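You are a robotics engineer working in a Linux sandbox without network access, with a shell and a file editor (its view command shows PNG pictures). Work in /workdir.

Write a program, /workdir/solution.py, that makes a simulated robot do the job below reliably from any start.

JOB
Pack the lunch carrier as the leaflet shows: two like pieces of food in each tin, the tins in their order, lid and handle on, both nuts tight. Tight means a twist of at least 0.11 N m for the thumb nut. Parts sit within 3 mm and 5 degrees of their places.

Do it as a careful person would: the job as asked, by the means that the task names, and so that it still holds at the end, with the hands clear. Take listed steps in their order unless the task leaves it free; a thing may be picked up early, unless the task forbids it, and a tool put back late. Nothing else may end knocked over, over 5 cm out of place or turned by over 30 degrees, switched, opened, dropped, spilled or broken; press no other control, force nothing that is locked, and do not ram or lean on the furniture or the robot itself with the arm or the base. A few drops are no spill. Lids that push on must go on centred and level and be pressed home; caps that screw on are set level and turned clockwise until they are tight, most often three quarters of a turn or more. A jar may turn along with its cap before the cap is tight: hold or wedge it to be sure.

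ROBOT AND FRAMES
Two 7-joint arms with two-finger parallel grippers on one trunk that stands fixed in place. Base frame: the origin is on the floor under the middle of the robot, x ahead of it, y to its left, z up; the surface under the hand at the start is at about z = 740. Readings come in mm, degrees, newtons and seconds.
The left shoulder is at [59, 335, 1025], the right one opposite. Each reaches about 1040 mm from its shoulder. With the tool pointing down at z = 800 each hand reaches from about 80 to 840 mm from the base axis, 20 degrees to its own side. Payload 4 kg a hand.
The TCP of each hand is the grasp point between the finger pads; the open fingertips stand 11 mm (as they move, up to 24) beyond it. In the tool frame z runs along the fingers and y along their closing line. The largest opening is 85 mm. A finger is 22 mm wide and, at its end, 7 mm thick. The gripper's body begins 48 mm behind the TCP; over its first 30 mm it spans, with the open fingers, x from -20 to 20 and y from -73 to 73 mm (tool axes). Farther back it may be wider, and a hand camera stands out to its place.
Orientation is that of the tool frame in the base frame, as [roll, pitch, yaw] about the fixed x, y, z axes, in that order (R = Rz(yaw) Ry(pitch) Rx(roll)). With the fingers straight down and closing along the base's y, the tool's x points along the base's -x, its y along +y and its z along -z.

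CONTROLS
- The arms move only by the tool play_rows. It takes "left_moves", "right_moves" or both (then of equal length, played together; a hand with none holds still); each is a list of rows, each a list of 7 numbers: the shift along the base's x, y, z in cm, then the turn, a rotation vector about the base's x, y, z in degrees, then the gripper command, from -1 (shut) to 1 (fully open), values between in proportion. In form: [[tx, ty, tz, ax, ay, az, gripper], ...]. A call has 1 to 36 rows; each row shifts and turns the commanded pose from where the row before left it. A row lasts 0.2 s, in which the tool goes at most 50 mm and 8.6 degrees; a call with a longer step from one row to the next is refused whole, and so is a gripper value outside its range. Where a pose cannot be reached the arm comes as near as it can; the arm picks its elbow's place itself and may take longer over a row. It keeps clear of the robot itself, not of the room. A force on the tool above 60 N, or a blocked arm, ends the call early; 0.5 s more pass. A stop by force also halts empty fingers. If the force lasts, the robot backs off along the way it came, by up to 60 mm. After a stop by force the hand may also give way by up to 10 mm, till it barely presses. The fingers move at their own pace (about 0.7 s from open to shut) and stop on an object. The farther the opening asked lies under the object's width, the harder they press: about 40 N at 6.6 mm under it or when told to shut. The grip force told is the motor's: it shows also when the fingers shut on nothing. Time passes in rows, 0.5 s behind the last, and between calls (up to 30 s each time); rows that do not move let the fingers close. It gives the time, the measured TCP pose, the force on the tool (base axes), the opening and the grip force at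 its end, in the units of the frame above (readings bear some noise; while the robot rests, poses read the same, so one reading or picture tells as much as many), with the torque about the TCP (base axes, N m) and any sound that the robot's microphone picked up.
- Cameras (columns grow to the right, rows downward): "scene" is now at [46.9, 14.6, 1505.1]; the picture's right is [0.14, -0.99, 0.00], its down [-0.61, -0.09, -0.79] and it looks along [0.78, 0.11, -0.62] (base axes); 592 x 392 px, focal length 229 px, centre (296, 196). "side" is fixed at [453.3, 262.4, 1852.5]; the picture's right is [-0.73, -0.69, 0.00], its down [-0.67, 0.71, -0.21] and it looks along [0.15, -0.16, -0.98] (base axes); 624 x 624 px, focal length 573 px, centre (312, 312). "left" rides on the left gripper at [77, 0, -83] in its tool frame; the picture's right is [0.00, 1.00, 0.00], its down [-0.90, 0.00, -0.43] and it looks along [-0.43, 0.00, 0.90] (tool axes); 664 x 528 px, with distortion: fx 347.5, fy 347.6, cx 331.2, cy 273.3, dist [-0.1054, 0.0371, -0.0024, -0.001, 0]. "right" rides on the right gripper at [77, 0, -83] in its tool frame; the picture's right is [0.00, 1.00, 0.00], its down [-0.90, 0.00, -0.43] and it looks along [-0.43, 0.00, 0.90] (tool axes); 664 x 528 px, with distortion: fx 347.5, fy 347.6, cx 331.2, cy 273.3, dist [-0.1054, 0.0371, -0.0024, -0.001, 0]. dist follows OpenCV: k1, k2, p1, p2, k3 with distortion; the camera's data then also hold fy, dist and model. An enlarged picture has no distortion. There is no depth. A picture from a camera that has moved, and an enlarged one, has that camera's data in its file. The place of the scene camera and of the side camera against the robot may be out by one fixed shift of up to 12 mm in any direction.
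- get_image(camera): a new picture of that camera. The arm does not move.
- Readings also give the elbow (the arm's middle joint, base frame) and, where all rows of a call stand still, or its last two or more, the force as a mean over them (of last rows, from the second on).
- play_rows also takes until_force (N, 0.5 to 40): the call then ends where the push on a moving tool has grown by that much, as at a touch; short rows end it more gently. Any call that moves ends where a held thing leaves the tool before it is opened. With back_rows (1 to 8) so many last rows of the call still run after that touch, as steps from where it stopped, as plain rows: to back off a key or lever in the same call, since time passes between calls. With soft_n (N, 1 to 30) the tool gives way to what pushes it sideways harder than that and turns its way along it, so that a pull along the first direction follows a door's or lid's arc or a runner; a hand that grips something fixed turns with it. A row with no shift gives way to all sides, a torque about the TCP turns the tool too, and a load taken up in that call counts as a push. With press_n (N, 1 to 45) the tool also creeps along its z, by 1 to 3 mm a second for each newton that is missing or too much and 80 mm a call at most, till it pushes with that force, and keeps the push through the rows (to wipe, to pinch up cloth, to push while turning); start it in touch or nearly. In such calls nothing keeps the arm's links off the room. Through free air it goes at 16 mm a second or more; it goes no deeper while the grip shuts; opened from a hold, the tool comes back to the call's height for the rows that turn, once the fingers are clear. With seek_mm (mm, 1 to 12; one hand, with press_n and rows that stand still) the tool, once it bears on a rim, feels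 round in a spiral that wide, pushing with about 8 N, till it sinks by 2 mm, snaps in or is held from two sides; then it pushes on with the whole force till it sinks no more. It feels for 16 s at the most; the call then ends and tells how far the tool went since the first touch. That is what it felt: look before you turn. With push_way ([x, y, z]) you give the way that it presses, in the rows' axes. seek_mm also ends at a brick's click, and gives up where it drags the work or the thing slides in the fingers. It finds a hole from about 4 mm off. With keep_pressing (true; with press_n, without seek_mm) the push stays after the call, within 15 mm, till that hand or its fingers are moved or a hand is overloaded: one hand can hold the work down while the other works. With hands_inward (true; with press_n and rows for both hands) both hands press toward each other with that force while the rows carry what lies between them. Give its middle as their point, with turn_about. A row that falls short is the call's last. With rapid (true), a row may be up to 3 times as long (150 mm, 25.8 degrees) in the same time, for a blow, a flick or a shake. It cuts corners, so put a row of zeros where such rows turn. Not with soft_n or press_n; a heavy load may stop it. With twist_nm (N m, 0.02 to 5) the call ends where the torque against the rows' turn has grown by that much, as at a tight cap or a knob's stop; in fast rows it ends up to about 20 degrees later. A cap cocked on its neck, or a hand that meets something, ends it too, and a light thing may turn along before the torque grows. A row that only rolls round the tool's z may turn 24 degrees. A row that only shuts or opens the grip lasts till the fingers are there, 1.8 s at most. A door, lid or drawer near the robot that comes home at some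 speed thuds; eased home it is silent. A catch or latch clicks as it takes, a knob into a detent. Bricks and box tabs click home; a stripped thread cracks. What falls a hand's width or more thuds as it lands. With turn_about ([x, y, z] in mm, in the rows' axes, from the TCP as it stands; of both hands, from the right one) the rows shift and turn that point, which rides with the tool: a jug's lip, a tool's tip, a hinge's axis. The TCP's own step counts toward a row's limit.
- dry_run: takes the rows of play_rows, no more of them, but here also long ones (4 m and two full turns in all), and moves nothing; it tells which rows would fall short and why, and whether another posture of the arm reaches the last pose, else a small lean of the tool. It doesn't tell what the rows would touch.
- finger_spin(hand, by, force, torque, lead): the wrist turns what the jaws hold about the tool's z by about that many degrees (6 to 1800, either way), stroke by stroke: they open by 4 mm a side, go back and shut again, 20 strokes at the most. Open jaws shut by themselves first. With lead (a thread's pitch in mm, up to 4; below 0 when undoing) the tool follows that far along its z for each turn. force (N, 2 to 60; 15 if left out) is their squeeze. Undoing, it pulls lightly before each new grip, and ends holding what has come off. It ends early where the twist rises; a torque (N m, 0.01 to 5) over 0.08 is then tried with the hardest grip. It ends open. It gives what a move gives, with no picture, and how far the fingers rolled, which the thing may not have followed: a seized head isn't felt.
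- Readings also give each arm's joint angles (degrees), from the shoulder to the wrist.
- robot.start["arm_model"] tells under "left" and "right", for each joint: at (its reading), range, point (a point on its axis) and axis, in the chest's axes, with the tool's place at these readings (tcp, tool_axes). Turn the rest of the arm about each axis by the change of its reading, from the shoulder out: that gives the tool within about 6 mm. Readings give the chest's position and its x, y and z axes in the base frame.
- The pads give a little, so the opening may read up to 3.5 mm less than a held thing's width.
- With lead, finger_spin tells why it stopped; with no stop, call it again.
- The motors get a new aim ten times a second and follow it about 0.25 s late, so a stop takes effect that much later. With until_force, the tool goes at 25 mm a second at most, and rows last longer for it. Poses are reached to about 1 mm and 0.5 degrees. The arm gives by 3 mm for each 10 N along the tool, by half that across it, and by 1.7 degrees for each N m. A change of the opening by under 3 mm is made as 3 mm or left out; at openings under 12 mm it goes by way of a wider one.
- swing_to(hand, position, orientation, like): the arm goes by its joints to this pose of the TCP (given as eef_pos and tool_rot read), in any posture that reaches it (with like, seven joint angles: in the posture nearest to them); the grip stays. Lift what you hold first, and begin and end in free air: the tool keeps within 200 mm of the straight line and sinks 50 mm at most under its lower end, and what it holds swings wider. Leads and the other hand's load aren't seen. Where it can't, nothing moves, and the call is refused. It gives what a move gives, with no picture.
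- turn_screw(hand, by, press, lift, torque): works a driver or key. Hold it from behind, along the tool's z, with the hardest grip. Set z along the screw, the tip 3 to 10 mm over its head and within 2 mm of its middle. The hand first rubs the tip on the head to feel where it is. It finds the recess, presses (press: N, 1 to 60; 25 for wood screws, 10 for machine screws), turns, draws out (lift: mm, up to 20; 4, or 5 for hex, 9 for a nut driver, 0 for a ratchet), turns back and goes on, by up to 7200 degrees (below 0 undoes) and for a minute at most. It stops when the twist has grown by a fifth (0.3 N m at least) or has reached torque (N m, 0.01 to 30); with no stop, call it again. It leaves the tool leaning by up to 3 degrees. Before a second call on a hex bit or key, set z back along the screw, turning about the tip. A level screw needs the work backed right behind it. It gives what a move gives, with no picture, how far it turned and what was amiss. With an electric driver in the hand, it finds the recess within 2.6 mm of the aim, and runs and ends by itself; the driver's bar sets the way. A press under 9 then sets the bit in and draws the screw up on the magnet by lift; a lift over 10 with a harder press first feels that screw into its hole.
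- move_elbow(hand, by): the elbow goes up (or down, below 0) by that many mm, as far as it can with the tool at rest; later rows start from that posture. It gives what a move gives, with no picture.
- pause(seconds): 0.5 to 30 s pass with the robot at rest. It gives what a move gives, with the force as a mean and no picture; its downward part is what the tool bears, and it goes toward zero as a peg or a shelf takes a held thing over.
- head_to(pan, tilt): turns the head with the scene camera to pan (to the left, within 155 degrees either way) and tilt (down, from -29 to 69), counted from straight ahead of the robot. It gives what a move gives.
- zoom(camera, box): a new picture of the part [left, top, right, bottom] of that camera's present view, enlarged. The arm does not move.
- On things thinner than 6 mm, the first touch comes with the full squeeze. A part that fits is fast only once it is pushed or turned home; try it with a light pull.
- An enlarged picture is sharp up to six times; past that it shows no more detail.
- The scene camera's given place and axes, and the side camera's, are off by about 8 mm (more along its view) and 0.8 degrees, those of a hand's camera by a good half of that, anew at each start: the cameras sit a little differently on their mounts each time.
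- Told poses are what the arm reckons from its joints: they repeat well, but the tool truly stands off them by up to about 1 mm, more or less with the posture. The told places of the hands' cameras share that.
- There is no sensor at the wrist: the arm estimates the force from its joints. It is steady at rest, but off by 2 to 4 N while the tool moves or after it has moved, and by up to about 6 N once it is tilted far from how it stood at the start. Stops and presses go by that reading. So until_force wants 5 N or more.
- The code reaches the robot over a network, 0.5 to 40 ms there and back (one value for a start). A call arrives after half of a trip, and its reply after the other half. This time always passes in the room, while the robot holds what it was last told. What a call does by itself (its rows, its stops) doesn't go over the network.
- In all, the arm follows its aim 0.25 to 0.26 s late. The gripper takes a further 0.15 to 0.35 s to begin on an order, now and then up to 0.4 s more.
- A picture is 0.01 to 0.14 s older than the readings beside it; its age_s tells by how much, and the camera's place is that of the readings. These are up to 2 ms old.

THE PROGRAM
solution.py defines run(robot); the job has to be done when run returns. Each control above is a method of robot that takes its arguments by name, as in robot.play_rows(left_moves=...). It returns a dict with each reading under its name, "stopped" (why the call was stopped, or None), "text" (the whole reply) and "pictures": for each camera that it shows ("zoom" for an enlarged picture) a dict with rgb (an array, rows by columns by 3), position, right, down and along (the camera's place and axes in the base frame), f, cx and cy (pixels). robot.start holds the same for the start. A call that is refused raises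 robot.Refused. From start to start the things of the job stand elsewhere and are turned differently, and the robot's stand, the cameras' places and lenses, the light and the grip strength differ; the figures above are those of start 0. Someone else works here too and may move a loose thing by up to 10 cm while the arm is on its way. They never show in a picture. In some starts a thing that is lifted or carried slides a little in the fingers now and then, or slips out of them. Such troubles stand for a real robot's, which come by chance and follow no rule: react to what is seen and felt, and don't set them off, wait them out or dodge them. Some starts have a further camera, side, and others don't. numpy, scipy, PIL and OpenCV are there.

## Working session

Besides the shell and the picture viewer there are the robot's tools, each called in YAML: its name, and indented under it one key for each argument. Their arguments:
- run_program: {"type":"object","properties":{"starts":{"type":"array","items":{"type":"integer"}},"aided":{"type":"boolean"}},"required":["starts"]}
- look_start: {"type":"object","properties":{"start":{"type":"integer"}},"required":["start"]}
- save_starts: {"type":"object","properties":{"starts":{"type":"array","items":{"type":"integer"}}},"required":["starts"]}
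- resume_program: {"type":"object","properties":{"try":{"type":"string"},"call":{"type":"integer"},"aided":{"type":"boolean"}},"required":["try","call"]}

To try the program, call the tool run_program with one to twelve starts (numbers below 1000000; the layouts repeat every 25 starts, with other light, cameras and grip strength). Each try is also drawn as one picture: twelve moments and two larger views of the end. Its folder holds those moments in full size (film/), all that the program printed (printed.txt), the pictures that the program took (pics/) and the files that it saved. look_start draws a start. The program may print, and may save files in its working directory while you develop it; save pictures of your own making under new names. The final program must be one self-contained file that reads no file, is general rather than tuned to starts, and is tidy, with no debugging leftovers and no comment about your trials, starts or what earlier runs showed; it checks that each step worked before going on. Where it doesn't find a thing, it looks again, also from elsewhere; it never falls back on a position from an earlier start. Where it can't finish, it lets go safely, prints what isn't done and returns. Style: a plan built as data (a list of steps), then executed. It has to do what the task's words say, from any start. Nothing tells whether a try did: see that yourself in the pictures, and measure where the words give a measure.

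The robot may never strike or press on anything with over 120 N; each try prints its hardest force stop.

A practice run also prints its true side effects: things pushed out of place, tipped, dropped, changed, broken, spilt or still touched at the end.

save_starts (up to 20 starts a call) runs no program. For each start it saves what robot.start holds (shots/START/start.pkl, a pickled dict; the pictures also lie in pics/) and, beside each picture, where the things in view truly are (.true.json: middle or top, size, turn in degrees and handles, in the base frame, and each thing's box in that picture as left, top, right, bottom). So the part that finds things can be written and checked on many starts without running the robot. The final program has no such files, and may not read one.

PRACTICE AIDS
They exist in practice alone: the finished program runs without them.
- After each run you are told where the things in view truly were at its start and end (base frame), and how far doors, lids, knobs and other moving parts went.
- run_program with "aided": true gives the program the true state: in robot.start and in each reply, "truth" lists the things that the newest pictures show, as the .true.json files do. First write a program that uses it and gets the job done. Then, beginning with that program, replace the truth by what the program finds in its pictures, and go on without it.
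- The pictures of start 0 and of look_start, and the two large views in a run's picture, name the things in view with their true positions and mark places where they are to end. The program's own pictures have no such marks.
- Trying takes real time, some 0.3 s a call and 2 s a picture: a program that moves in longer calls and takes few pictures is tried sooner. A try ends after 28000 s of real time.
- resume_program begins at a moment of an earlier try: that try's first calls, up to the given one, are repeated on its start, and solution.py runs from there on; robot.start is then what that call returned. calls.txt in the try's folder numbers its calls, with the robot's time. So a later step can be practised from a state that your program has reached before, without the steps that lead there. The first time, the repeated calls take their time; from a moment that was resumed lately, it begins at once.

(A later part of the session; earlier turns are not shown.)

```bash
cd /workdir && cat src/p5*
```

```text
# ---------------------------------------------------------------------------------- parts

FIXED = 1e-3
SURE = 0.55
WORKSPACE = (400, 1000, -470, 800)


@dataclass(frozen=True)
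class Jaws:
    """The openings with which a part is handled."""
    opening: float  # on the way in
    squeeze: float  # asked for to hold it
    width: float    # read while it is held
    release: float  # to let it go
    is_soft: bool = False  # it is held so lightly that the force does not tell of it


@dataclass(frozen=True)
class Fall:
    """How a sort of part may lie after a fall, and how it is taken then."""
    shapes: dict    # for each turn about its x axis at which it may rest
    profile: list   # its half width along y and the height of that, from the base up
    waist: float    # the height at which it is taken
    jaws: dict      # for each of its axes (0 for x, 2 for z) along which the fingers may close

    def depth(self, frames):
        """How far its lowest point is under its waist."""
        radii, heights = np.transpose(self.profile)
        up = frames[..., 2, 2, None]
        return np.max(radii * np.sqrt(np.abs(1 - up * up)) + (self.waist - heights) * up, axis=-1)

    def rest(self, tilt):
        """Its pose when it rests at this tilt with its waist over the origin."""
        turn = pose(turn=(tilt, 0, 0))
        return raised(turn, self.depth(turn)) @ pose((0, 0, -self.waist))


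@dataclass(frozen=True, eq=False)
class Kind:
    """How a sort of part looks and how it is taken."""
    name: str
    shape: Callable
    solids: list                  # upright cylinders: x, y, radius, bottom, top
    ring: tuple                   # a circle to find it by: radius, height, distance from the middle
    probe: np.ndarray = None      # points whose colour tells it from other things
    looks_right: Callable = None  # of that colour's red, green and blue
    is_round: bool = False
    grips: np.ndarray = None      # tool poses in the part's frame
    play: tuple = None            # how far it may lie off that grip, along and about its axes
    jaws: Jaws = None
    fall: Fall = None

    @property
    def symmetries(self):
        return spin(np.arange(0, 360, 15 if self.is_round else 180))

    @property
    def height(self):
        return max(top for *_, top in self.solids)

    @property
    def radius(self):
        return max(np.hypot(x, y) + radius for x, y, radius, *_ in self.solids)

    @property
    def standing(self):
        """How far a pose of it on a floor may be out; a small thing does not show its height."""
        return 5, 5, 1 if self.height > 28 else FIXED, FIXED, FIXED, FIXED if self.is_round else 5

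    def headings(self, tilt):
        """The yaws that have to be tried for it when it rests at this tilt."""
        if not self.is_round:
            return np.arange(0, 360, 5)
        return np.arange(0, 360 if tilt % 180 else 1, 15)

    def slips(self, tool, grip):
        """The poses in which it may lie if it has slid or swung between the pads."""
        x, _, z, _, pitch, _ = self.play
        along = np.arange(-4, 5) * x
        swings = grid(z=np.arange(-4, 8) * z, pitch=np.arange(-6, 7) * pitch)
        swings = (pose((0, 0, 12)) @ swings @ pose((0, 0, -12)))[:, None]
        if self is TIN:  # sliding along its round wall turns it
            return (tool @ swings @ inv(grip) @ spin(along)).reshape(-1, 4, 4)
        frames = (tool @ grid(along) @ swings @ inv(grip)).reshape(-1, 1, 4, 4)
        if self is HANDLE:  # it rolls on its round bar
            bar = pose((0, 0, BAR_HEIGHT))
            frames = frames @ bar @ grid(roll=np.arange(-12, 13, 2)) @ inv(bar)
        return frames.reshape(-1, 4, 4)


def grips_at(point, depth, tilts, yaws=(0,), rolls=(0,), rise=0):
    """Tool poses with this point `depth` beyond the TCP; `rise` is mm for each degree of tilt."""
    return np.array([raised(pointing(point, yaw, tilt), rise * abs(tilt))
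                     @ pose(turn=(roll, 0, 0)) @ pose((0, 0, -depth))
                     for yaw, tilt, roll in product(yaws, tilts, rolls)])


def spot(height, radius):
    return arc((0, 0, height), radius, 16)[:, :3]


def food(name, profile, tilts, jaws, greenness):
    """A kind of food; `greenness` is its range on a scale from brown over pale to leaf green."""
    def looks_right(red, green, blue):
        return greenness[0] < green / red - red / 900 < greenness[1] and blue < 0.97 * green

    shape = food_shape(profile)
    return Kind(name, shape, [(0, 0, 21.5, 0, 16), (0, 0, 14, 0, profile[-1][1])],
                (21, 9, 0), spot(16, 10), looks_right, is_round=True,
                grips=grips_at((0, 0, 3), 22, (0, 6, 12), rise=0.12),
                play=(FIXED, FIXED, 1, FIXED, FIXED, FIXED), jaws=jaws,
                fall=Fall(dict.fromkeys(tilts, shape), profile, 9, {0: jaws}))


TIN_EARS = [(x * side, 0, 10, EAR_UNDERSIDE, EAR_TOP) for x in (65, 75) for side in SIDES]
HANDLE_FEET = [(x * side, 0, 15, 0, HANDLE_FOOT) for x in (45, 60, 73) for side in SIDES]
FRAME_RODS = [(ROD_X * side, 0, *size) for side in SIDES
              for size in ((14, 0, FRAME_TOP), (3, 0, ROD_TOP))]
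HANDLE_JAWS, NUT_JAWS = Jaws(50, 0, 18.7, 45), Jaws(42, 20, 24, 33)

FRAME = Kind("frame", frame_shape, [(0, 0, 63, 0, FRAME_TOP), *FRAME_RODS], (62.5, 6, 0),
             spot(FRAME_TOP, 40), lambda red, green, blue: blue > 0.55 * red)
TIN = Kind("tin", tin_shape, [(0, 0, TIN_RADIUS, 0, TIN_HEIGHT), *TIN_EARS], (57.1, 39, 0),
           grips=np.vstack([grips_at((0, 58.6 * side, 26), 10, (0, 8, 16, 24, -8, -16), (0, 180))
                            for side in SIDES]),
           play=(2, 1, 2, 2, 3, 2), jaws=Jaws(30, 0, 4.3, 20))
LID = Kind("lid", lid_shape, [(0, 0, 60, 0, LID_FACE), (0, 0, 11.2, LID_FACE, 29)],
           (60, LID_FACE, 0), spot(29, 5), lambda red, green, blue: red < 150, is_round=True,
           grips=grips_at((0, 0, 21), 17, (0, 10, 20, 28, 35), rise=0.06),
           play=(2, 0.4, 2, 0.5, 3, FIXED), jaws=Jaws(50, 0, 22.3, 45))
HANDLE = Kind("handle", handle_shape, HANDLE_GRIP + HANDLE_FEET, (12.55, HANDLE_FOOT, ROD_X),
              grips=grips_at((0, 0, BAR_HEIGHT), 8, (0, 8, 16, 24, -8, -16), (0,),
                             (0, 8, 16, 24, -8, -16, -24)),
              play=(3, 1, 2, 2, 3, 1.5), jaws=HANDLE_JAWS,
              fall=Fall({0: handle_shape, 94: handle_side_shape}, [(14.85, 0), (10.7, 62)],
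                        BAR_HEIGHT, {0: Jaws(85, 60, 72, 85), 2: HANDLE_JAWS}))
NUT = Kind("nut", nut_shape, [(0, 0, 12.5, 0, NUT_HEIGHT)], (NUT_RADIUS, NUT_HEIGHT, 0),
           spot(NUT_HEIGHT, 8), lambda red, green, blue: red > 80 and blue < green,
           is_round=True, grips=grips_at((0, 0, 10), 16.5, (22, 28, 35), rise=0.12),
           play=(1.5, 0.4, 1, FIXED, 1, FIXED), jaws=NUT_JAWS,
           fall=Fall({0: nut_shape, 90: nut_side_shape, 180: nut_base_shape},
                     [(7.5, 0), (11.7, NUT_COLLAR), (11.7, NUT_HEIGHT)], 10,
                     {0: NUT_JAWS, 2: Jaws(36, 12, 15.5, 30)}))
VINE_LEAF = food("vine leaf", [(12, 0), (19, 2), (21.1, 8), (21.1, 13), (19.8, 16.5), (12, 21)],
                 (0, 30, 90), Jaws(56, 39.7, 39.7, 50, is_soft=True), greenness=(0.79, 2))
KIBBEH = food("kibbeh", [(19.5, 0), (21.1, 6), (20.6, 12), (17, 19.5), (7, 26)],
              (0, 30, 75, 105, 145, 180), Jaws(56, 38, 40.8, 50), greenness=(0, 0.53))
BISCUIT = food("biscuit", [(20.2, 0), (20.9, 4.5), (20.2, 11), (16, 18), (6, 22)],
               (0, 30, 75, 105, 180), Jaws(56, 39.6, 42, 50), greenness=(0.53, 0.79))
FOODS = (VINE_LEAF, KIBBEH, BISCUIT)
TIN_COLOURS = ("red", "yellow", "green")  # by the share of green in their enamel


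def looks_like(kind, views, frame):
    return kind.probe is None or kind.looks_right(*colour_at(views, frame, kind.probe))


def showing(views, middle, radius):
    """The views that show a fair part of this circle."""
    return [view for view in views if view.shows(view.project(middle + spot(0, radius))).mean() > 0.3]


def locate(kind, views, region, height, count):
    """The agreement and pose of each thing of this kind that stands at this height."""
    radius, level, offset = kind.ring
    sightings = []
    for middle in find_outlines(views, region, height + level, arc(0, radius, 720))[:count]:
        near = showing(views, middle, radius)
        if not near or any(apart(pose(middle), other) < offset + 5 for _, other in sightings):
            continue
        guess = pose(middle - (0, 0, level))
        if not kind.is_round:
            turns = guess @ spin(np.arange(0, 360 if offset else 180, 2)) @ pose((-offset, 0, 0))
            merits = [agreement(kind.shape, near, some, 1.5)
                      for some in np.split(turns, len(turns) // 15)]
            guess = turns[np.argmax(np.concatenate(merits))]
        frame, quality = fit(kind.shape, near, guess, kind.standing)
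        if quality > SURE and looks_like(kind, near, frame):
            sightings.append((quality, frame))
    return sightings


def try_rest(kind, views, tilt, foot):
    """The merit and pose of a fallen thing that is taken to rest at this tilt near this point."""
    fall, yaws = kind.fall, kind.headings(tilt)
    shape = posed(fall.shapes[tilt], fall.rest(tilt))
    frames = (pose(foot) @ spin(yaws))[:, None] @ grid(*[np.arange(-5, 6, 2.5)] * 2)
    merits = [agreement(shape, views, some, 1.2) for some in frames]
    frame, quality = fit(shape, views, frames.reshape(-1, 4, 4)[np.argmax(merits)],
                         (4, 4, FIXED, FIXED, FIXED, 10 if len(yaws) > 1 else FIXED))
    if not kind.is_round:  # a long thing may lean on another
        frame, quality = fit(shape, views, frame, (4, 4, 4, 6, 6, 4), (4, *COARSE))
        return quality - 0.1, frame @ fall.rest(tilt)
    afloat, _ = fit(shape, views, frame, (4, 4, 4, FIXED, FIXED, FIXED), FINE)
    quality -= min(0.02 * (afloat[2, 3] - frame[2, 3]) ** 2, 0.15) + 0.04 * (tilt % 180 > 0)
    frame = frame @ fall.rest(tilt)
    return quality * kind.looks_right(*colour_at(views, frame, spot(fall.waist, 6))), frame


def ranked(sightings):
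    """The poses of these (merit, pose) pairs, the best first."""
    return [frame for _, frame in sorted(sightings, key=lambda sighting: -sighting[0])]


def enamel_green(views, frame):
    """The share of green against red in a tin's outer wall."""
    colours = []
    for view in views:
        eye, wall = view.eye(frame), arc((0, 0, 22), 60, 60)
        sight = (eye - wall[:, :3]) / norm(eye - wall[:, :3], axis=1, keepdims=True)
        facing = np.sum(sight * wall[:, 6:9], axis=1) > 0.25
        if facing.any():
            colours += list(view.colours(carried(frame, wall[facing, :3])))
    red, green, _ = np.median(colours, axis=0) + 1 if colours else (np.nan,) * 3
    return green / red


def platter_outline(views):
    """Points round the rim of the largest blue thing on the table, or None."""
    points = ground_plan(WORKSPACE, TABLE + PLATTER_RIM - 2, 3)
    votes = 0
    for view in views:
        pixels = view.project(points)
        red, _, blue = np.moveaxis(sample(view.rgb, pixels).astype(int), -1, 0)
        votes = votes + view.shows(pixels) * np.where(blue > 1.1 * red + 5, 1, -1)
    count, labels, sizes, _ = cv2.connectedComponentsWithStats(np.uint8(votes > 0))
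    if count < 2:
        return None
    blue = points[labels == 1 + np.argmax(sizes[1:, cv2.CC_STAT_AREA])]
    corners = cv2.boxPoints(cv2.minAreaRect(np.float32(blue[:, :2])))
    rim = np.vstack([np.linspace(a, b, 30) for a, b in zip(corners, np.roll(corners, 1, 0))])
    return np.c_[rim, np.full(len(rim), TABLE + PLATTER_RIM)]


def is_within(outline, points):
    """Whether the points lie inside the outline's convex hull in the ground plan."""
    return Delaunay(outline[:, :2]).find_simplex(points[..., :2]) >= 0


@dataclass(eq=False)
class Thing:
    name: str
    kind: Kind
    frame: np.ndarray = None
    is_lost: bool = False
    losses: int = 0    # how often it was missed from the hand
    placings: int = 0  # how often it has been let go on the carrier
    wound: float = 0   # how far a nut has been turned on its rod

    def balls(self):
        """Its upper outlines and thin rods as balls (x, y, z, radius)."""
        balls = []
        for x, y, radius, bottom, top in self.kind.solids:
            if radius < 4:
                balls += [(x, y, z, radius) for z in np.arange(top - 2, bottom, -7)]
            else:
                outline = arc((x, y, top), radius, int(0.6 * radius) + 4)
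                balls += [(*point, 0) for point in outline[:, :3]]
        balls = np.array(balls)
        return np.c_[carried(self.frame, balls[:, :3]), balls[:, 3]]

    def hulls(self):
        return [carried(self.frame, np.vstack([spot(z, radius * 1.03) + (x, y, 0) for z in levels]))
                for x, y, radius, *levels in self.kind.solids]

    def covers(self, frame):
        """Whether it stands where this pose is."""
        x, y, z = place_of(inv(self.frame) @ frame)
        return -30 < z < 3 and any(np.hypot(x - cx, y - cy) < radius
                                   for cx, cy, radius, *_ in self.kind.solids)


class Bench:
    """What is known of the things on the table and of what is packed."""

    def __init__(self):
        self.carrier = Thing("frame", FRAME)
        self.parts = [*[Thing(f"{colour} tin", TIN) for colour in TIN_COLOURS],
                      *[Thing(kind.name, kind) for kind in (LID, HANDLE, NUT, NUT, *FOODS, *FOODS)]]
        self.seats = {}  # for each packed part, its pose on the carrier
        self.platter = None
        self.extent = None  # points on all that stood on the table at first

    @property
    def loose(self):
        return [thing for thing in self.parts if thing not in self.seats]

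    def packed(self, *kinds):
        return [thing for thing in self.seats if thing.kind in kinds]

    def others(self, but=()):
        return [thing for thing in (self.carrier, *self.parts)
                if thing not in but and thing.frame is not None and not thing.is_lost]

    def obstacles(self, but=()):
        return np.vstack([np.c_[self.platter, np.zeros(len(self.platter))],
                          *[thing.balls() for thing in self.others(but)]])

    def top(self):
        """The height of the carrier with all that is packed."""
        return max(thing.frame[2, 3] + thing.kind.height for thing in (self.carrier, *self.seats))

    def floor_under(self, frame):
        """The height at which a loose thing rests here."""
        for top in self.packed(TIN, LID)[-1:]:
            if apart(frame, top.frame) < TIN_RADIUS - 5:
                return top.frame[2, 3] + (TIN_FLOOR if top.kind is TIN else LID_FACE)
        return TABLE + PLATTER_FLOOR * is_within(self.platter, place_of(frame))

    def floors(self):
        """The heights at which loose things may rest, from the highest down."""
        return sorted({TABLE, TABLE + PLATTER_FLOOR, self.floor_under(self.carrier.frame)})[::-1]

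    def note(self, thing, frame):
        """Notes where a thing is; the carrier's ends keep their names and its contents follow."""
        if thing is self.carrier and thing.frame is not None:
            frame = frame @ spin(180 * (abs(wrap(yaw_of(frame) - yaw_of(thing.frame))) > 90))
            for part, seat in self.seats.items():
                part.frame = frame @ seat
        thing.frame, thing.is_lost = frame, False

    def search(self, things, views, region, count):
        """The poses of what looks like these like things and is not known as something else."""
        kind = self.carrier_kind() if things == [self.carrier] else things[0].kind
        known = [thing for thing in self.others(things) if kind.name != "carrier"
                 or thing not in self.seats]
        floors = self.floors() if kind in (NUT, *FOODS) else [TABLE]
        return ranked((quality, frame) for floor in floors
                      for quality, frame in locate(kind, views, region, floor, count)
                      if (len(floors) == 1 or self.floor_under(frame) == floor)
                      and not any(thing.covers(frame) for thing in known))

    def rummage(self, thing, views, region):
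        """The poses in which a thing may lie after a fall, the likeliest first."""
        kind, others, sightings = thing.kind, self.others([thing]), []
        for floor in self.floors():
            if floor == TABLE + PLATTER_FLOOR:
                for view, other in product(views, others):
                    view.cover(other.hulls())
            for tilt, shape in kind.fall.shapes.items():
                edges = posed(shape, kind.fall.rest(tilt))(np.array([0, 0, 400]))
                level = np.median(edges[:, 2])
                places = find_outlines(views, region, floor + level, edges, kind.headings(tilt), 3)
                feet = [foot for foot in places[:60] - (0, 0, level)
                        if self.floor_under(pose(foot)) == floor
                        and showing(views, foot + (0, 0, level), kind.radius)
                        and not any(other.covers(pose(foot)) for other in others)]
                sightings += [try_rest(kind, showing(views, foot + (0, 0, level), kind.radius),
                                       tilt, foot) for foot in feet[:4]]
        return ranked((merit - 0.0004 * apart(frame, thing.frame), frame)
                      for merit, frame in sightings if merit > 0.42)

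    def take_stock(self, views):
        """Finds all that stands loose in pictures of the whole table; tells what it misses."""
        self.platter = platter_outline(views)
        if self.platter is None:
            return ["platter"]
        missing = []
        standing = self.loose + [self.carrier] * (not self.seats)
        for kind, count in ((FRAME, 5), (TIN, 6), (LID, 6), (HANDLE, 30), (NUT, 14),
                            *[(food, 12) for food in FOODS]):
            things = [thing for thing in standing if thing.kind is kind]
            frames = self.search(things, views, WORKSPACE, count)[:len(things)] if things else []
            if kind is TIN:
                greens = [enamel_green(views, frame) for frame in frames]
                frames = [frames[k] for k in np.argsort(greens) if np.isfinite(greens[k])]
            if len(frames) == len(things):
                for thing, frame in zip(things, frames):
                    self.note(thing, frame)
            elif kind is FRAME:
                return [kind.name]
            else:
                missing.append(kind.name)
        self.extent = self.obstacles()
        return missing

    def confirm(self, thing, views):
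        """Measures a thing where it should be; tells whether it is there."""
        kind = self.carrier_kind() if thing is self.carrier else thing.kind
        frame, quality = settle(kind.shape, views, thing.frame, kind.standing)
        if quality > SURE:
            self.note(thing, frame)
            return True
        return False

    def follow(self, thing, views, span=140):
        """Finds a thing where it should be or where it has been moved; tells whether it could."""
        if not thing.is_lost and self.confirm(thing, views):
            return True
        x, y, _ = place_of(thing.frame)
        region = np.r_[np.clip((x - span, x + span), *WORKSPACE[:2]),
                       np.clip((y - span, y + span), *WORKSPACE[2:])]
        frames = (self.rummage(thing, views, region) if thing.is_lost and thing.kind.fall
                  else self.search([thing], views, region, 12 + span // 30))
        if frames:
            self.note(thing, frames[0])
        return bool(frames)

    def carrier_kind(self):
        """How the carrier looks from above with what is packed so far."""
        layers = self.packed(TIN, LID)
        if not layers:
            return FRAME
        shown = layers[-1:] + self.packed(HANDLE)
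        levels = [self.seats[thing][2, 3] for thing in shown]
        stack = [(0, 0, TIN_RADIUS, 0, levels[0] + shown[0].kind.ring[1])]
        tall = [(x, y, radius, self.seats[thing][2, 3] + bottom, self.seats[thing][2, 3] + top)
                for thing in self.packed(HANDLE) for x, y, radius, bottom, top in HANDLE_GRIP]
        nuts = [(*self.seats[nut][:2, 3], 12.5, stack[0][4], self.seats[nut][2, 3] + NUT_HEIGHT)
                for nut in self.packed(NUT)]

        def shape(eye):
            top, *handle = (posed(thing.kind.shape, self.seats[thing])(eye) for thing in shown)
            rods = self.rods_shape(eye)
            if shown[-1].kind is LID:
                rods = np.vstack([rods, posed(ears_shape, self.seats[layers[-2]])(eye)])
            rods = unhidden(rods, eye, stack)
            under = np.vstack([unhidden(np.vstack([top, rods]), eye, tall), *handle])
            tops = [posed(nut_shape, self.seats[nut])(eye) for nut in self.packed(NUT)]
            return np.vstack([unhidden(under, eye, nuts), *[unhidden(t, eye, tall) for t in tops]])

        radius, level, _ = shown[0].kind.ring
        return Kind("carrier", shape, FRAME.solids, (radius, levels[0] + level, 0))

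    def rods_shape(self, eye):
        """The rods above all that is threaded on them."""
        levels = [self.seats[thing][2, 3] + (EAR_TOP if thing.kind is TIN else HANDLE_FOOT)
                  for thing in self.packed(TIN, HANDLE)]
        return np.vstack([rod_shape(eye, side, max([60, *levels]) + 2) for side in SIDES])
```

```bash
cd /workdir && cat src/p6*
```

```text
# ---------------------------------------------------------------------------------- planning

TIN_LEANS = grid(roll=(0, -5, 5, -10, 10, -14, 14))
FOOD_LEANS = np.array([raised(pose(turn=turn), -0.35 * norm(turn)) for turn in
                       [(0, 0, 0), *spot(0, 5)[::2], *spot(0, 10)]])
TURNING_TILTS = (-45, -35, -25, -12, 0, 15, 30, 45, 55, 62, 70)


def leaning(tools, leans, depth):
    """Each tool pose with each lean about the point that lies `depth` beyond its TCP."""
    pivot = pose((0, 0, depth))
    return (tools[:, None] @ pivot @ leans @ inv(pivot)).reshape(-1, 4, 4)


def strain(arm, tools, gap, obstacles, rise):
    """How awkward it is to come down to each tool pose, straight over the last `rise` mm.

    It is infinite where the arm does not reach or the hand would touch something.
    """
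    over = np.maximum(arm.overreach(tools), arm.overreach(raised(tools, rise)))
    twist = np.abs(arm.twist(tools) - 180)
    able = (over < 0) & (twist < TWIST_SPAN)
    room = np.zeros(len(tools))
    if able.any():
        near = obstacles[norm(obstacles[:, :2] - place_of(tools)[:, :2].mean(0), axis=1) < 330]
        near = np.vstack([near, (0, 0, 0, 0)])
        room[able] = np.min([clearance(arm.within_reach(raised(tools[able], height)), gap, near)
                             for height in (0, 60, 120)], axis=0)
    backward = np.maximum(-tools[:, 2, 0], 0)
    cost = (0.1 * np.maximum(over + 30, 0) + 0.4 * np.maximum(over + 12, 0)
            + 0.1 * np.maximum(twist - 100, 0) + 0.005 * twist
            + 0.8 * np.maximum(12 - room, 0) + 0.2 * tilt_of(tools) + 20 * backward)
    return np.where(able & (room > 1), cost, np.inf)


def way_in(arm, bench, thing, grip):
    """The cost and tool pose of the best way to take a thing with this grip."""
    kind, but, penalty = thing.kind, [thing], 0
    tools = levelled(thing.frame) @ kind.symmetries @ grip
    if kind is TIN:
        tools = leaning(tools, TIN_LEANS, 10)
        lift = place_of(tools @ inv(grip))[:, 2] - thing.frame[2, 3]
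        penalty = np.where(lift > -0.1, 0.8 * lift, np.inf)
    elif kind in FOODS and bench.floor_under(thing.frame) > TABLE + PLATTER_FLOOR:
        along_divider = spin(yaw_of(bench.carrier.frame) + np.array([90, 270]))
        tools, but = pose(place_of(thing.frame)) @ along_divider @ grip, [thing, *bench.seats]
    costs = penalty + strain(arm, tools, kind.jaws.opening, bench.obstacles(but), 45)
    return costs.min(), tools[np.argmin(costs)]


def way_down(arm, bench, thing, grip, goal):
    """The cost and tool pose of the best way to set a thing that is held so at its goal."""
    kind, but, rise = thing.kind, [thing], 40
    if kind in FOODS:
        tools = leaning(goal @ spin([90, 270]) @ grip, FOOD_LEANS, 24)
        but = [thing, *bench.seats]
    else:
        tools = goal @ kind.symmetries @ grip
    if kind is TIN:
        rise = TABLE + ROD_TOP - goal[2, 3]
    costs = strain(arm, tools, kind.jaws.release, bench.obstacles(but), rise)
    return costs.min(), tools[np.argmin(costs)]


def choose_grasp(arms, bench, thing, goal):
    """The cost, arm, grip and tool pose that suit both taking the thing and setting it down."""
    options = []
    for arm, grip in product(arms, thing.kind.grips):
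        cost, tool = way_in(arm, bench, thing, grip)
        if np.isfinite(cost):
            cost += way_down(arm, bench, thing, grip, goal)[0] + 2 * arm.is_parked
        options.append((cost, arm, grip, tool))
    return min(options, key=lambda option: option[0])


def slide_path(start, end, count):
    """Level poses from one carrier pose to another, or to each of many, the short way round."""
    share = np.linspace(0, 1, count).reshape(-1, *[1] * (end.ndim - 2))
    turn = wrap(yaw_of(end) - yaw_of(start), 180)
    places = place_of(start) + share[..., None] * (place_of(end) - place_of(start)) * (1, 1, 0)
    return pose(places) @ spin(yaw_of(start) + share * turn)


def room_for(kind, frames, points):
    """For each pose of a part, its distance from the nearest of these points in the ground plan."""
    plan = np.array(kind.solids)[:, :3]
    middles = carried(frames, plan * (1, 1, 0))[..., :2]
    return np.min(cKDTree(points[:, :2]).query(middles)[0] - plan[:, 2], axis=-1)


def is_in_the_way(nuts, start, spots):
    """Whether each nut would be swept by the carrier's slide or crowded by it afterward."""
    path = slide_path(start, spots, 12)
    return np.array([(room_for(FRAME, path, place_of(nut)[None]).min(axis=0) < 32)
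                     | (room_for(FRAME, spots, place_of(nut)[None]) < 60) for nut in nuts])


def work_spot(bench, turner, helper):
    """Where the carrier is best packed: both arms reach it, and `turner` can turn both nuts."""
    here = levelled(bench.carrier.frame)
    places = ground_plan((450, 800, -100, 480), here[2, 3], 12).reshape(-1, 3)
    across = bearing(places - turner.shoulder) + 90
    spots = np.vstack([here[None], *[pose(places) @ spin(across + more) for more in (-8, 0, 8)]])
    nuts = [thing for thing in bench.loose if thing.kind is NUT]
    fixed = bench.obstacles(but=[bench.carrier, *bench.seats, *nuts])
    path = slide_path(here, spots, 12)
    room = room_for(FRAME, path, fixed)
    over = np.max([turner.overreach(pointing(place_of(spots @ pose((ROD_X * side, 0, 215))), 0))
                   for side in SIDES], axis=0)
    skew = np.abs(wrap(yaw_of(spots) - bearing(place_of(spots) - turner.shoulder) - 90, 180))
    stretch = norm((place_of(spots) - helper.shoulder)[:, :2], axis=1)
    on_table = is_within(bench.extent, carried(spots, spot(0, 63))).all(axis=1)
    cost = (0.03 * apart(spots, here) + 0.3 * skew + 0.3 * np.maximum(over + 25, 0)
            + 0.25 * np.maximum(stretch - 690, 0) + 0.5 * np.maximum(50 - room[-1], 0)
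            + 0.7 * np.maximum(25 - room.min(axis=0), 0) + 5 * (np.arange(len(spots)) > 0)
            + 3 * is_in_the_way([nut.frame for nut in nuts], here, spots).sum(axis=0))
    able = (over < 0) & (skew < 18) & on_table & (room.min(axis=0) >= min(8, room[0, 0] - 1))
    if not able.any():
        raise Trouble("there is no free place for the carrier within reach")
    return spots[np.argmin(np.where(able, cost, np.inf))]


def free_places(bench, thing):
    """The poses at which a thing can stand on the table with room for a hand."""
    kind, obstacles = thing.kind, bench.obstacles(but=[thing])
    places = ground_plan(WORKSPACE, TABLE, 15).reshape(-1, 3)
    places = pose(places[(cKDTree(obstacles[:, :2]).query(places[:, :2])[0] > 65)
                         & is_within(bench.extent, places[:, None] + spot(0, 30)).all(axis=1)
                         & ~is_within(bench.platter, places)])
    places = (places[:, None] @ spin([0] if kind.is_round else range(0, 180, 15))).reshape(-1, 4, 4)
    places = places[room_for(kind, places, obstacles) > 12]
    if not len(places):
        raise Trouble(f"there is no free place for the {thing.name}")
    return places


def handy_places(bench, thing, arm):
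    """The free places for a thing, those that are handiest for this arm first."""
    places = free_places(bench, thing)
    return places[np.argsort(apart(places, pose(arm.shoulder * (1, 0.6, 1) + (480, 0, 0))))]


def place_aside(bench, nut, spot_for_carrier, turner):
    """A free place for a nut that is in the carrier's way."""
    places = free_places(bench, nut)
    over = turner.overreach(pointing(place_of(raised(places, 80)), 0))
    cost = (apart(places, nut.frame) + 3 * np.maximum(over + 20, 0)
            + 3 * np.maximum(170 - apart(places, spot_for_carrier), 0)
            + 1000 * is_in_the_way(places, bench.carrier.frame, spot_for_carrier))
    return places[np.argmin(cost)]


def headroom(tools, jaws):
    """For each tool pose, the height under which the hand does not reach."""
    corners = np.vstack([box_corners(box) for gap in (jaws.opening, jaws.width)
                         for box in gripper_boxes(gap)])
    return carried(tools, corners)[..., 2].min(axis=-1) - 1.5


def ways_to_lift(arm, bench, thing, axis):
    """The cost and tool pose of each way to take a fallen thing along this axis of it."""
    fall, floor = thing.kind.fall, bench.floor_under(thing.frame)
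    jaws, line = fall.jaws[axis], thing.frame[:3, axis]
    waist = place_of(thing.frame @ pose((0, 0, fall.waist)))
    tilts, yaws, but = TURNING_TILTS, bearing(line) + np.array([90, 270]), [thing]
    if floor > TABLE + PLATTER_FLOOR and thing.kind in FOODS:
        tilts, yaws = [0], yaw_of(bench.carrier.frame) + np.array([90, 270])
        but = [thing, *bench.seats]
    elif thing.kind.is_round and axis == 0:
        yaws = yaws[0] + np.arange(0, 360, 15)
    for tilt in tilts:
        tools = grips_at(waist, fingertip(jaws.width) - 7, [tilt], yaws)
        lift = max(floor - headroom(tools[0], jaws), 0)
        tools = raised(tools, lift)
        along = np.abs(tools[:, :3, 1] @ thing.frame[:3, 2])
        skew = 90 * (along if axis == 0 else np.sqrt(np.abs(1 - along ** 2)))
        costs = strain(arm, tools, jaws.opening, bench.obstacles(but), 40) + skew + lift
        yield from ((cost, tool) for cost, tool, amiss in zip(costs, tools, skew)
                    if np.isfinite(cost) and amiss < 36 and lift < 10)


def ways_to_drop(arm, bench, thing, jaws):
    """For each tilt of the hand, the cost and tool pose of the best way to put a thing down."""
    places = handy_places(bench, thing, arm)
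    places = places[np.unique(np.geomspace(1, len(places), 60).astype(int)) - 1]
    places = (places[:, None] @ thing.kind.symmetries[::1 + thing.kind.is_round]).reshape(-1, 4, 4)
    distance = 0.03 * apart(places, places[0])
    for tilt in TURNING_TILTS:
        tools = places @ grips_at((0, 0, thing.kind.fall.waist), fingertip(jaws.width) - 7,
                                  [tilt], [90])
        tools = raised(tools, max(TABLE - headroom(tools[0], jaws), 0))
        costs = distance + strain(arm, tools, jaws.opening, bench.obstacles([thing]), 40)
        yield costs.min(), tools[np.argmin(costs)]


def choose_turn(arms, bench, thing, dice):
    """The arm, jaws and tool poses to take a fallen thing and leave it as upright as can be."""
    fall, options = thing.kind.fall, []
    for arm, (axis, jaws) in product(arms, fall.jaws.items()):
        for (cost, pick), (more, put) in product(ways_to_lift(arm, bench, thing, axis),
                                                 ways_to_drop(arm, bench, thing, jaws)):
            rest = put @ inv(pick) @ thing.frame
            bottom = (rest @ pose((0, 0, fall.waist)))[2, 3] - fall.depth(rest)
            drop = max(bottom - headroom(put, jaws), 0)
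            cost += more + max(slant_of(rest) - 6, 0) + 2 * drop + dice.uniform(0, 6)
            cost += 0 if thing.kind.is_round else 300 * abs(rest[2, 0])
            options.append((cost, arm, jaws, pick, raised(put, TABLE + drop - bottom)))
    cost, *choice = min(options, key=lambda option: option[0], default=[np.inf])
    if not np.isfinite(cost):
        raise Trouble(f"no hand can turn the {thing.name} up")
    return choice


def slide_tools(arm, bench, tool, target):
    """The tool poses that draw the carrier toward its target, as far as the arm can go."""
    path = slide_path(bench.carrier.frame, target, 25)
    tools = path @ inv(path[0]) @ tool
    others = bench.obstacles(but=[bench.carrier, *bench.seats])
    able = ((arm.overreach(raised(tools, 45)) < 0) & (np.abs(arm.twist(tools) - 180) < TWIST_SPAN)
            & (clearance(tools, TIN.jaws.release, others) > 5))
    return tools[:np.argmin(np.append(able, False))]


def choose_slide(arms, bench, tin, target):
    """The cost, arm, grip and tool pose for drawing the carrier along by a tin's wall."""
    options = []
    for arm, grip in product(arms, TIN.grips):
        tool = levelled(tin.frame) @ grip
        count = len(slide_tools(arm, bench, tool, target))
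        cost = strain(arm, tool[None], TIN.jaws.opening, bench.obstacles(but=[tin]), 45)[0]
        cost += 1.6 * (25 - count) + 2 * arm.is_parked
        options.append((cost if count > 1 else np.inf, arm, grip, tool))
    return min(options, key=lambda option: option[0])


def overlook(arm, tool, point, height):
    """The hand turned as `tool`, at this height, with the point well in its camera's view."""
    sight, offset = tool[:3, :3] @ (-0.3, 0, 1), tool[:3, :3] @ place_of(NOMINAL_MOUNT)
    eye = point + sight * (height + offset[2] - point[2]) / sight[2]
    return arm.within_reach(pose(eye - offset - place_of(tool)) @ tool)


def vantage(arm, view, tool, needed, wanted, enough):
    """A pose level with `tool` from which a share of these points shows past what `view` covers."""
    tools = arm.within_reach(grid(*[np.arange(-135, 136, 15)] * 2) @ tool)
    merit = -0.0012 * apart(tools, tool)
    for points, weight in ((needed, 1), (wanted, 0.5)):
        margins = np.vstack([points + shift for shift in spot(0, 8)[::4]])
        shown = view.shows(view.project(carried(view.tool @ inv(tools), margins)))
        merit += weight * np.minimum(shown.mean(axis=1), enough)
    return tools[np.argmax(merit)]
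```

```bash
cd /workdir && sed -n 1,330p src/p7*
```

```text
# ---------------------------------------------------------------------------------- the job

PARKING = {"left": pointing((430, 480, 1020), 180), "right": pointing((450, -380, 1020), 180)}
SURVEY_STOPS = {"left": (570, 350, 130), "right": (-290, -60)}
SURVEY_STANCES = ((510, 1060, 35), (590, 1020, 20), (440, 1040, 40))  # x, z and tilt
LOOKOUTS = ((0, 70), (0, -70), (80, 0), (-80, 0))
HOVER = 7
LEAST_HOLD = 0.7
NUDGES = ((0, 0), (0, 0), (1.3, 0), (-1.3, 0), (0, 1.3), (0, -1.3))
NUT_SEAT, NUT_ON_ROD, NUT_GRIP, PITCH = 135, 141, 27.5, 1
RUN_DOWN = 360 * (NUT_ON_ROD - NUT_SEAT - 0.6) / PITCH  # the turn that leaves a nut just loose
HALF_STROKE = 40
TIGHT_SQUEEZE = 17
TIGHT_TWIST = 0.2  # N m; well over the 0.11 asked for, as the arm's reading is coarse


class Packer:
    """The robot at its bench; its steps can be begun again after any trouble."""

    def __init__(self, robot):
        link = Link(robot)
        self.arms = self.turner, self.helper = Arm(link, "left"), Arm(link, "right")
        self.bench = Bench()
        self.dice = np.random.default_rng(0)  # so that a second attempt differs from the first

    # Moving and looking

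    def use(self, arm):
        """Sends the other arm out of this one's way."""
        for other in self.arms:
            if other is not arm:
                self.park(other)
        arm.is_parked = False

    def park(self, arm):
        if not arm.is_parked:
            arm.travel(PARKING[arm.side])
            arm.is_parked = True

    def reset(self, arm):
        """Parks an empty hand with its arm in an easy posture."""
        arm.move(*arm.ladder(arm.tool, TRAVEL_HEIGHT + 30))
        arm.swing(PARKING[arm.side])
        arm.is_parked = True

    def circle(self, arm, point, height):
        """Slanting views of a point from all round, with the hand at this height."""
        self.use(arm)
        views, outward = [], bearing(point - arm.shoulder)
        tool = arm.tool if arm.load else pointing(point, outward + 180, 20)
        distance = 0.36 * (height + 80 - point[2])
        for shift in carried(spin(outward + 45), spot(0, distance)[::4]):
            arm.travel(overlook(arm, tool, point + shift, height), height)
            views.append(self.look(arm))
        return views

    def scan(self, arm, x, z, tilt):
        """Views of this arm's side of the table; they also calibrate its camera."""
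        self.use(arm)
        snapshots = []
        arm.opening = FULL_OPENING
        for y in SURVEY_STOPS[arm.side]:
            arm.move(pointing((x, y, z), 180, tilt))
            snapshots.append(arm.snap())
            arm.set_jaws(FULL_OPENING - arm.opening)
            snapshots.append(arm.snap())
        arm.calibrate(snapshots)
        return [arm.view(snapshot) for snapshot in snapshots]

    def overview(self, stance):
        for arm in self.arms:
            self.reset(arm)
        return [view for arm in self.arms[::-1] for view in self.scan(arm, *stance)]

    def survey(self):
        """Finds everything on the table, from other stances if the first does not do."""
        for stance in SURVEY_STANCES:
            missing = self.bench.take_stock(self.overview(stance))
            if not missing:
                return
        raise Trouble(f"not seen: {', '.join(missing)}")

    def look(self, arm):
        """A view past the fingers and their load, which also tells how the load lies in them."""
        view, thing = arm.view(), arm.load
        if thing is None:
            return view
        kind = thing.kind
        frame, quality = fit(kind.shape, [view], view.tool @ inv(arm.anchor), kind.play)
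        slipped = best_of(kind.shape, [view], kind.slips(view.tool, arm.anchor), 0.7)
        slipped, merit = fit(kind.shape, [view], slipped, kind.play, FINE)
        if merit > quality + (0.12 if kind is NUT else 0.03):  # a nut looks alike in many poses
            frame, quality, arm.anchor = slipped, merit, inv(slipped) @ view.tool
        is_felt = arm.reading("finger_force") > LEAST_HOLD and abs(arm.gap - kind.jaws.width) < 2.8
        if not (is_felt or kind in FOODS and quality > 0.45):
            thing.frame, thing.is_lost, arm.load = levelled(frame, TABLE), True, None
            thing.losses += 1
            raise Trouble(f"the {thing.name} is not in the hand")
        thing.frame, arm.grip, arm.sureness = frame, inv(frame) @ view.tool, quality
        return view.cover(thing.hulls())

    def seek(self, arm, thing):
        """Looks for a thing round about its last place, and then over the whole table."""
        views = self.circle(arm, place_of(thing.frame), TRAVEL_HEIGHT + 20)
        if self.bench.follow(thing, views, 240):
            return
        if arm.load or not self.bench.follow(thing, views + self.overview(SURVEY_STANCES[0]), 1000):
            raise Trouble(f"the {thing.name} is not to be seen")

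    def nearest_arm(self, thing):
        return min(self.arms, key=lambda arm: apart(pose(arm.shoulder), thing.frame))

    def find(self, arm, thing, view):
        """Measures a thing and its neighbours; tells whether it was where it was expected."""
        bench, expected = self.bench, thing.frame
        if not bench.follow(thing, [view]):
            self.seek(arm, thing)
            return False
        for other in bench.loose:
            rim = carried(other.frame, spot(other.kind.ring[1], other.kind.radius + 5))
            if (other not in (thing, arm.load) and not other.is_lost
                    and apart(other.frame, thing.frame) < 260
                    and view.shows(view.project(rim)).all()):
                bench.follow(other, [view])
        turn = 0 if thing.kind.is_round else wrap(yaw_of(thing.frame) - yaw_of(expected))
        return apart(thing.frame, expected) < 10 and abs(turn) < 8

    # Taking

    def approach(self, thing, choose):
        """Brings a hand just over a thing; `choose` gives the cost, arm, grip and tool pose.

        Returns the arm and the tool pose in which it is to shut.
        """
        bench = self.bench
        body = bench.carrier if thing in bench.seats else thing
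        for _ in range(4):
            cost, arm, grip, tool = choose()
            if not np.isfinite(cost):
                raise Trouble(f"no hand can take the {thing.name}")
            self.use(arm)
            arm.rise()
            arm.opening = thing.kind.jaws.opening
            arm.travel(overlook(arm, tool, place_of(thing.frame), TRAVEL_HEIGHT))
            planned, far = levelled(thing.frame), arm.view()
            if not self.find(arm, body, far):
                continue
            if thing.kind.is_round:
                planned = pose(place_of(planned)) @ spin(yaw_of(tool @ inv(grip)))
                thing.frame = pose(place_of(thing.frame)) @ spin(yaw_of(planned))
            hold = inv(planned) @ tool
            arm.travel(raised(thing.frame @ hold, 45))
            near = arm.view()
            if bench.confirm(body, [near]) and bench.confirm(body, [far, near]):
                return arm, thing.frame @ hold
        raise Trouble(f"the {thing.name} does not stay in one place")

    def grasp(self, arm, thing, tool):
        """Goes down to the tool pose, shuts the fingers and checks what lies between them."""
        kind = thing.kind
        if kind in FOODS:
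            arm.move(raised(tool, 8))
            arm.feel(raised(tool, -14), force=5, step=2.5)
            lift = arm.tool[2, 3] + 3.8 - 0.06 * tilt_of(tool) - tool[2, 3]
            if not -6 < lift < 3:
                raise Trouble(f"the fingers did not find the floor by the {thing.name}")
            arm.move(raised(tool, lift))
        elif arm.feel(tool, force=7) and not arm.is_at(tool):
            raise Trouble(f"the fingers met something by the {thing.name}")
        self.close_on(arm, thing, kind.jaws)

    def close_on(self, arm, thing, jaws):
        for tighter in [0.6 * min(max(thing.losses - 1, 0), 3)] if jaws.is_soft else (0, 0.9, 1.8):
            force = arm.squeeze(max(jaws.squeeze - tighter, 0))
            if (force > LEAST_HOLD or jaws.is_soft) and abs(arm.gap - jaws.width) < 2.8:
                return
            arm.set_jaws(jaws.opening)
        raise Trouble(f"the fingers did not close on the {thing.name}")

    def turn_up(self, thing):
        """Turns a fallen thing toward upright by tilting the hand; if that fails, it goes back."""
        arm, jaws, pick, put = choose_turn(self.arms, self.bench, thing, self.dice)
        self.reset(arm)
        self.use(arm)
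        arm.opening = jaws.opening
        arm.travel(raised(pick, 40))
        if arm.feel(pick, force=7) and not arm.is_at(pick):
            raise Trouble(f"the fingers met something by the {thing.name}")
        self.close_on(arm, thing, jaws)
        grip = inv(thing.frame) @ arm.tool
        for tool, height in ((put, 12), (pick, 40)):
            with suppress(Trouble):
                arm.travel(raised(tool, height))
                arm.feel(tool, force=6)
                break
        thing.frame = arm.tool @ inv(grip)
        arm.set_jaws(jaws.opening)
        self.reset(arm)

    def retrieve(self, thing):
        """Finds a thing that is lost and stands it up if it has fallen over."""
        bench = self.bench
        for _ in range(5):
            self.seek(self.nearest_arm(thing), thing)
            if not thing.kind.fall:
                return
            thing.is_lost = True
            height = max([thing.frame[2, 3] + thing.kind.height + 90]
                         + [other.frame[2, 3] + other.kind.height + 45 for other in bench.others()
                            if apart(other.frame, thing.frame) < 330])
            views = self.circle(self.nearest_arm(thing), place_of(thing.frame), height)
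            if not bench.follow(thing, views, 70):
                raise Trouble(f"the {thing.name} is not to be seen from near by")
            if slant_of(thing.frame) < 15:
                return
            thing.is_lost = True
            self.turn_up(thing)
        raise Trouble(f"the {thing.name} does not stand up")

    def take(self, thing, goal):
        """Picks a thing up in a way that suits its goal, and returns the arm."""
        if thing.is_lost:
            self.retrieve(thing)
        arm, tool = self.approach(thing, lambda: choose_grasp(self.arms, self.bench, thing, goal))
        self.grasp(arm, thing, tool)
        grip = inv(thing.frame) @ arm.tool
        if thing.kind.is_round:
            grip = pose((0, -grip[1, 3], 0)) @ grip
        arm.load, arm.grip, arm.anchor = thing, grip, grip
        arm.move(raised(arm.tool, 25), step=9)
        return arm

    # Putting

    def let_go(self, arm):
        thing = arm.load
        thing.frame, arm.load = arm.tool @ inv(arm.grip), None
        arm.set_jaws(thing.kind.jaws.release)

    def carrying_height(self, arm):
        """The tool's height at which its load passes over everything."""
        return self.bench.top() + 18 + arm.grip[2, 3]

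    def set_down(self, arm, goal):
        """Stands the load at a free place."""
        thing = arm.load
        self.look(arm)
        cost, tool = way_down(arm, self.bench, thing, arm.grip, goal)
        if not np.isfinite(cost):
            raise Trouble(f"the {thing.name} cannot be set down")
        rest = tool @ inv(arm.grip)
        arm.travel(raised(tool, 20), self.carrying_height(arm))
        self.look(arm)
        arm.feel(raised(rest @ arm.grip, 0.5 if thing.kind in FOODS else -2), force=6, step=3)
        self.let_go(arm)
        thing.frame = levelled(thing.frame, goal[2, 3])

    def put_aside(self, arm):
        """Stands the load on the table near its arm."""
        self.set_down(arm, handy_places(self.bench, arm.load, arm)[0])

    def guide(self, kind, seat):
        """The edges of the carrier that a part of this kind has to be fitted to."""
        shape = self.bench.carrier_kind().shape

        def near_rod(eye):
            edges = shape(eye)
            return edges[norm(edges[:, :2] - seat[:2, 3], axis=1) < 14]

        return {NUT: near_rod, TIN: self.bench.rods_shape, HANDLE: self.bench.rods_shape}.get(kind, shape)

    def bring(self, arm, seat):
        """Carries the load to the carrier; returns its seated pose on that and a view of it."""
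        bench, thing, carrier = self.bench, arm.load, self.bench.carrier
        view = self.look(arm)
        for _ in range(3):
            goal = carrier.frame @ seat
            cost, tool = way_down(arm, bench, thing, arm.grip, goal)
            if not np.isfinite(cost):
                break
            rest = inv(carrier.frame) @ tool @ inv(arm.grip)
            above = raised(tool, self.carrying_height(arm) - tool[2, 3])
            eye = place_of(inv(carrier.frame) @ above @ arm.mount)
            edges = [carried(carrier.frame, shape(eye)[:, :3])
                     for shape in (self.guide(thing.kind, seat), bench.carrier_kind().shape)]
            enough = 0.5 if thing.kind in FOODS else 1
            arm.travel(vantage(arm, view, above, *edges, enough), above[2, 3])
            view = self.look(arm)
            if arm.sureness < 0.5 and thing.kind not in FOODS:
                break
            if self.find(arm, carrier, view):
                return rest, view
        self.put_aside(arm)
        raise Trouble(f"the {thing.name} cannot be brought to its place as it is held")

    def aim(self, arm, rest, entry, far):
        """Holds the load just over where it enters and measures it against the carrier."""
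        bench, kind, carrier = self.bench, arm.load.kind, self.bench.carrier
        hover = raised(carrier.frame @ rest @ arm.grip, entry + HOVER + 5 * (kind is NUT))
        arm.travel(hover, max(arm.tool[2, 3], hover[2, 3]))
        views = [far, self.look(arm)]
        if not bench.confirm(carrier, views):
            raise Trouble("the carrier has been moved")
        spread = (1, 1, FIXED, FIXED, FIXED, FIXED if kind is NUT else 2)
        frame, quality = settle(self.guide(kind, rest), views, carrier.frame, spread)
        if quality > 0.35:
            bench.note(carrier, frame)

    def sound(self, arm, goal, entry):
        """Feels how low a nut hangs in the fingers, by setting its rim on the rod's tip."""
        tool = raised(goal @ arm.grip, entry) @ pose((0, 5.5, 0))
        arm.move(raised(tool, HOVER + 5))
        if not arm.feel(raised(tool, -9), force=7, step=2):
            raise Trouble("the nut did not meet the rod")
        sag = arm.tool[2, 3] + 1 - tool[2, 3]
        sight = place_of(arm.tool @ inv(arm.grip)) - place_of(arm.tool @ arm.mount)
        arm.anchor = inv(pose(-sag * sight / sight[2]) @ arm.tool @ inv(arm.grip)) @ arm.tool
        arm.move(raised(arm.tool, 4))
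        self.look(arm)

    def lower(self, arm, goal, entry):
        """Feels the load down from over its entry; tells whether it has reached its goal."""
        thing, tool = arm.load, goal @ arm.grip
        if thing.kind in FOODS:
            arm.move(raised(tool, entry))
            for _ in range(2):
                if arm.tool[2, 3] > tool[2, 3] + 3:
                    arm.feel(raised(tool, 1), force=6)
            return arm.tool[2, 3] < tool[2, 3] + 10
        force = 6 if thing.kind is TIN else 9
```

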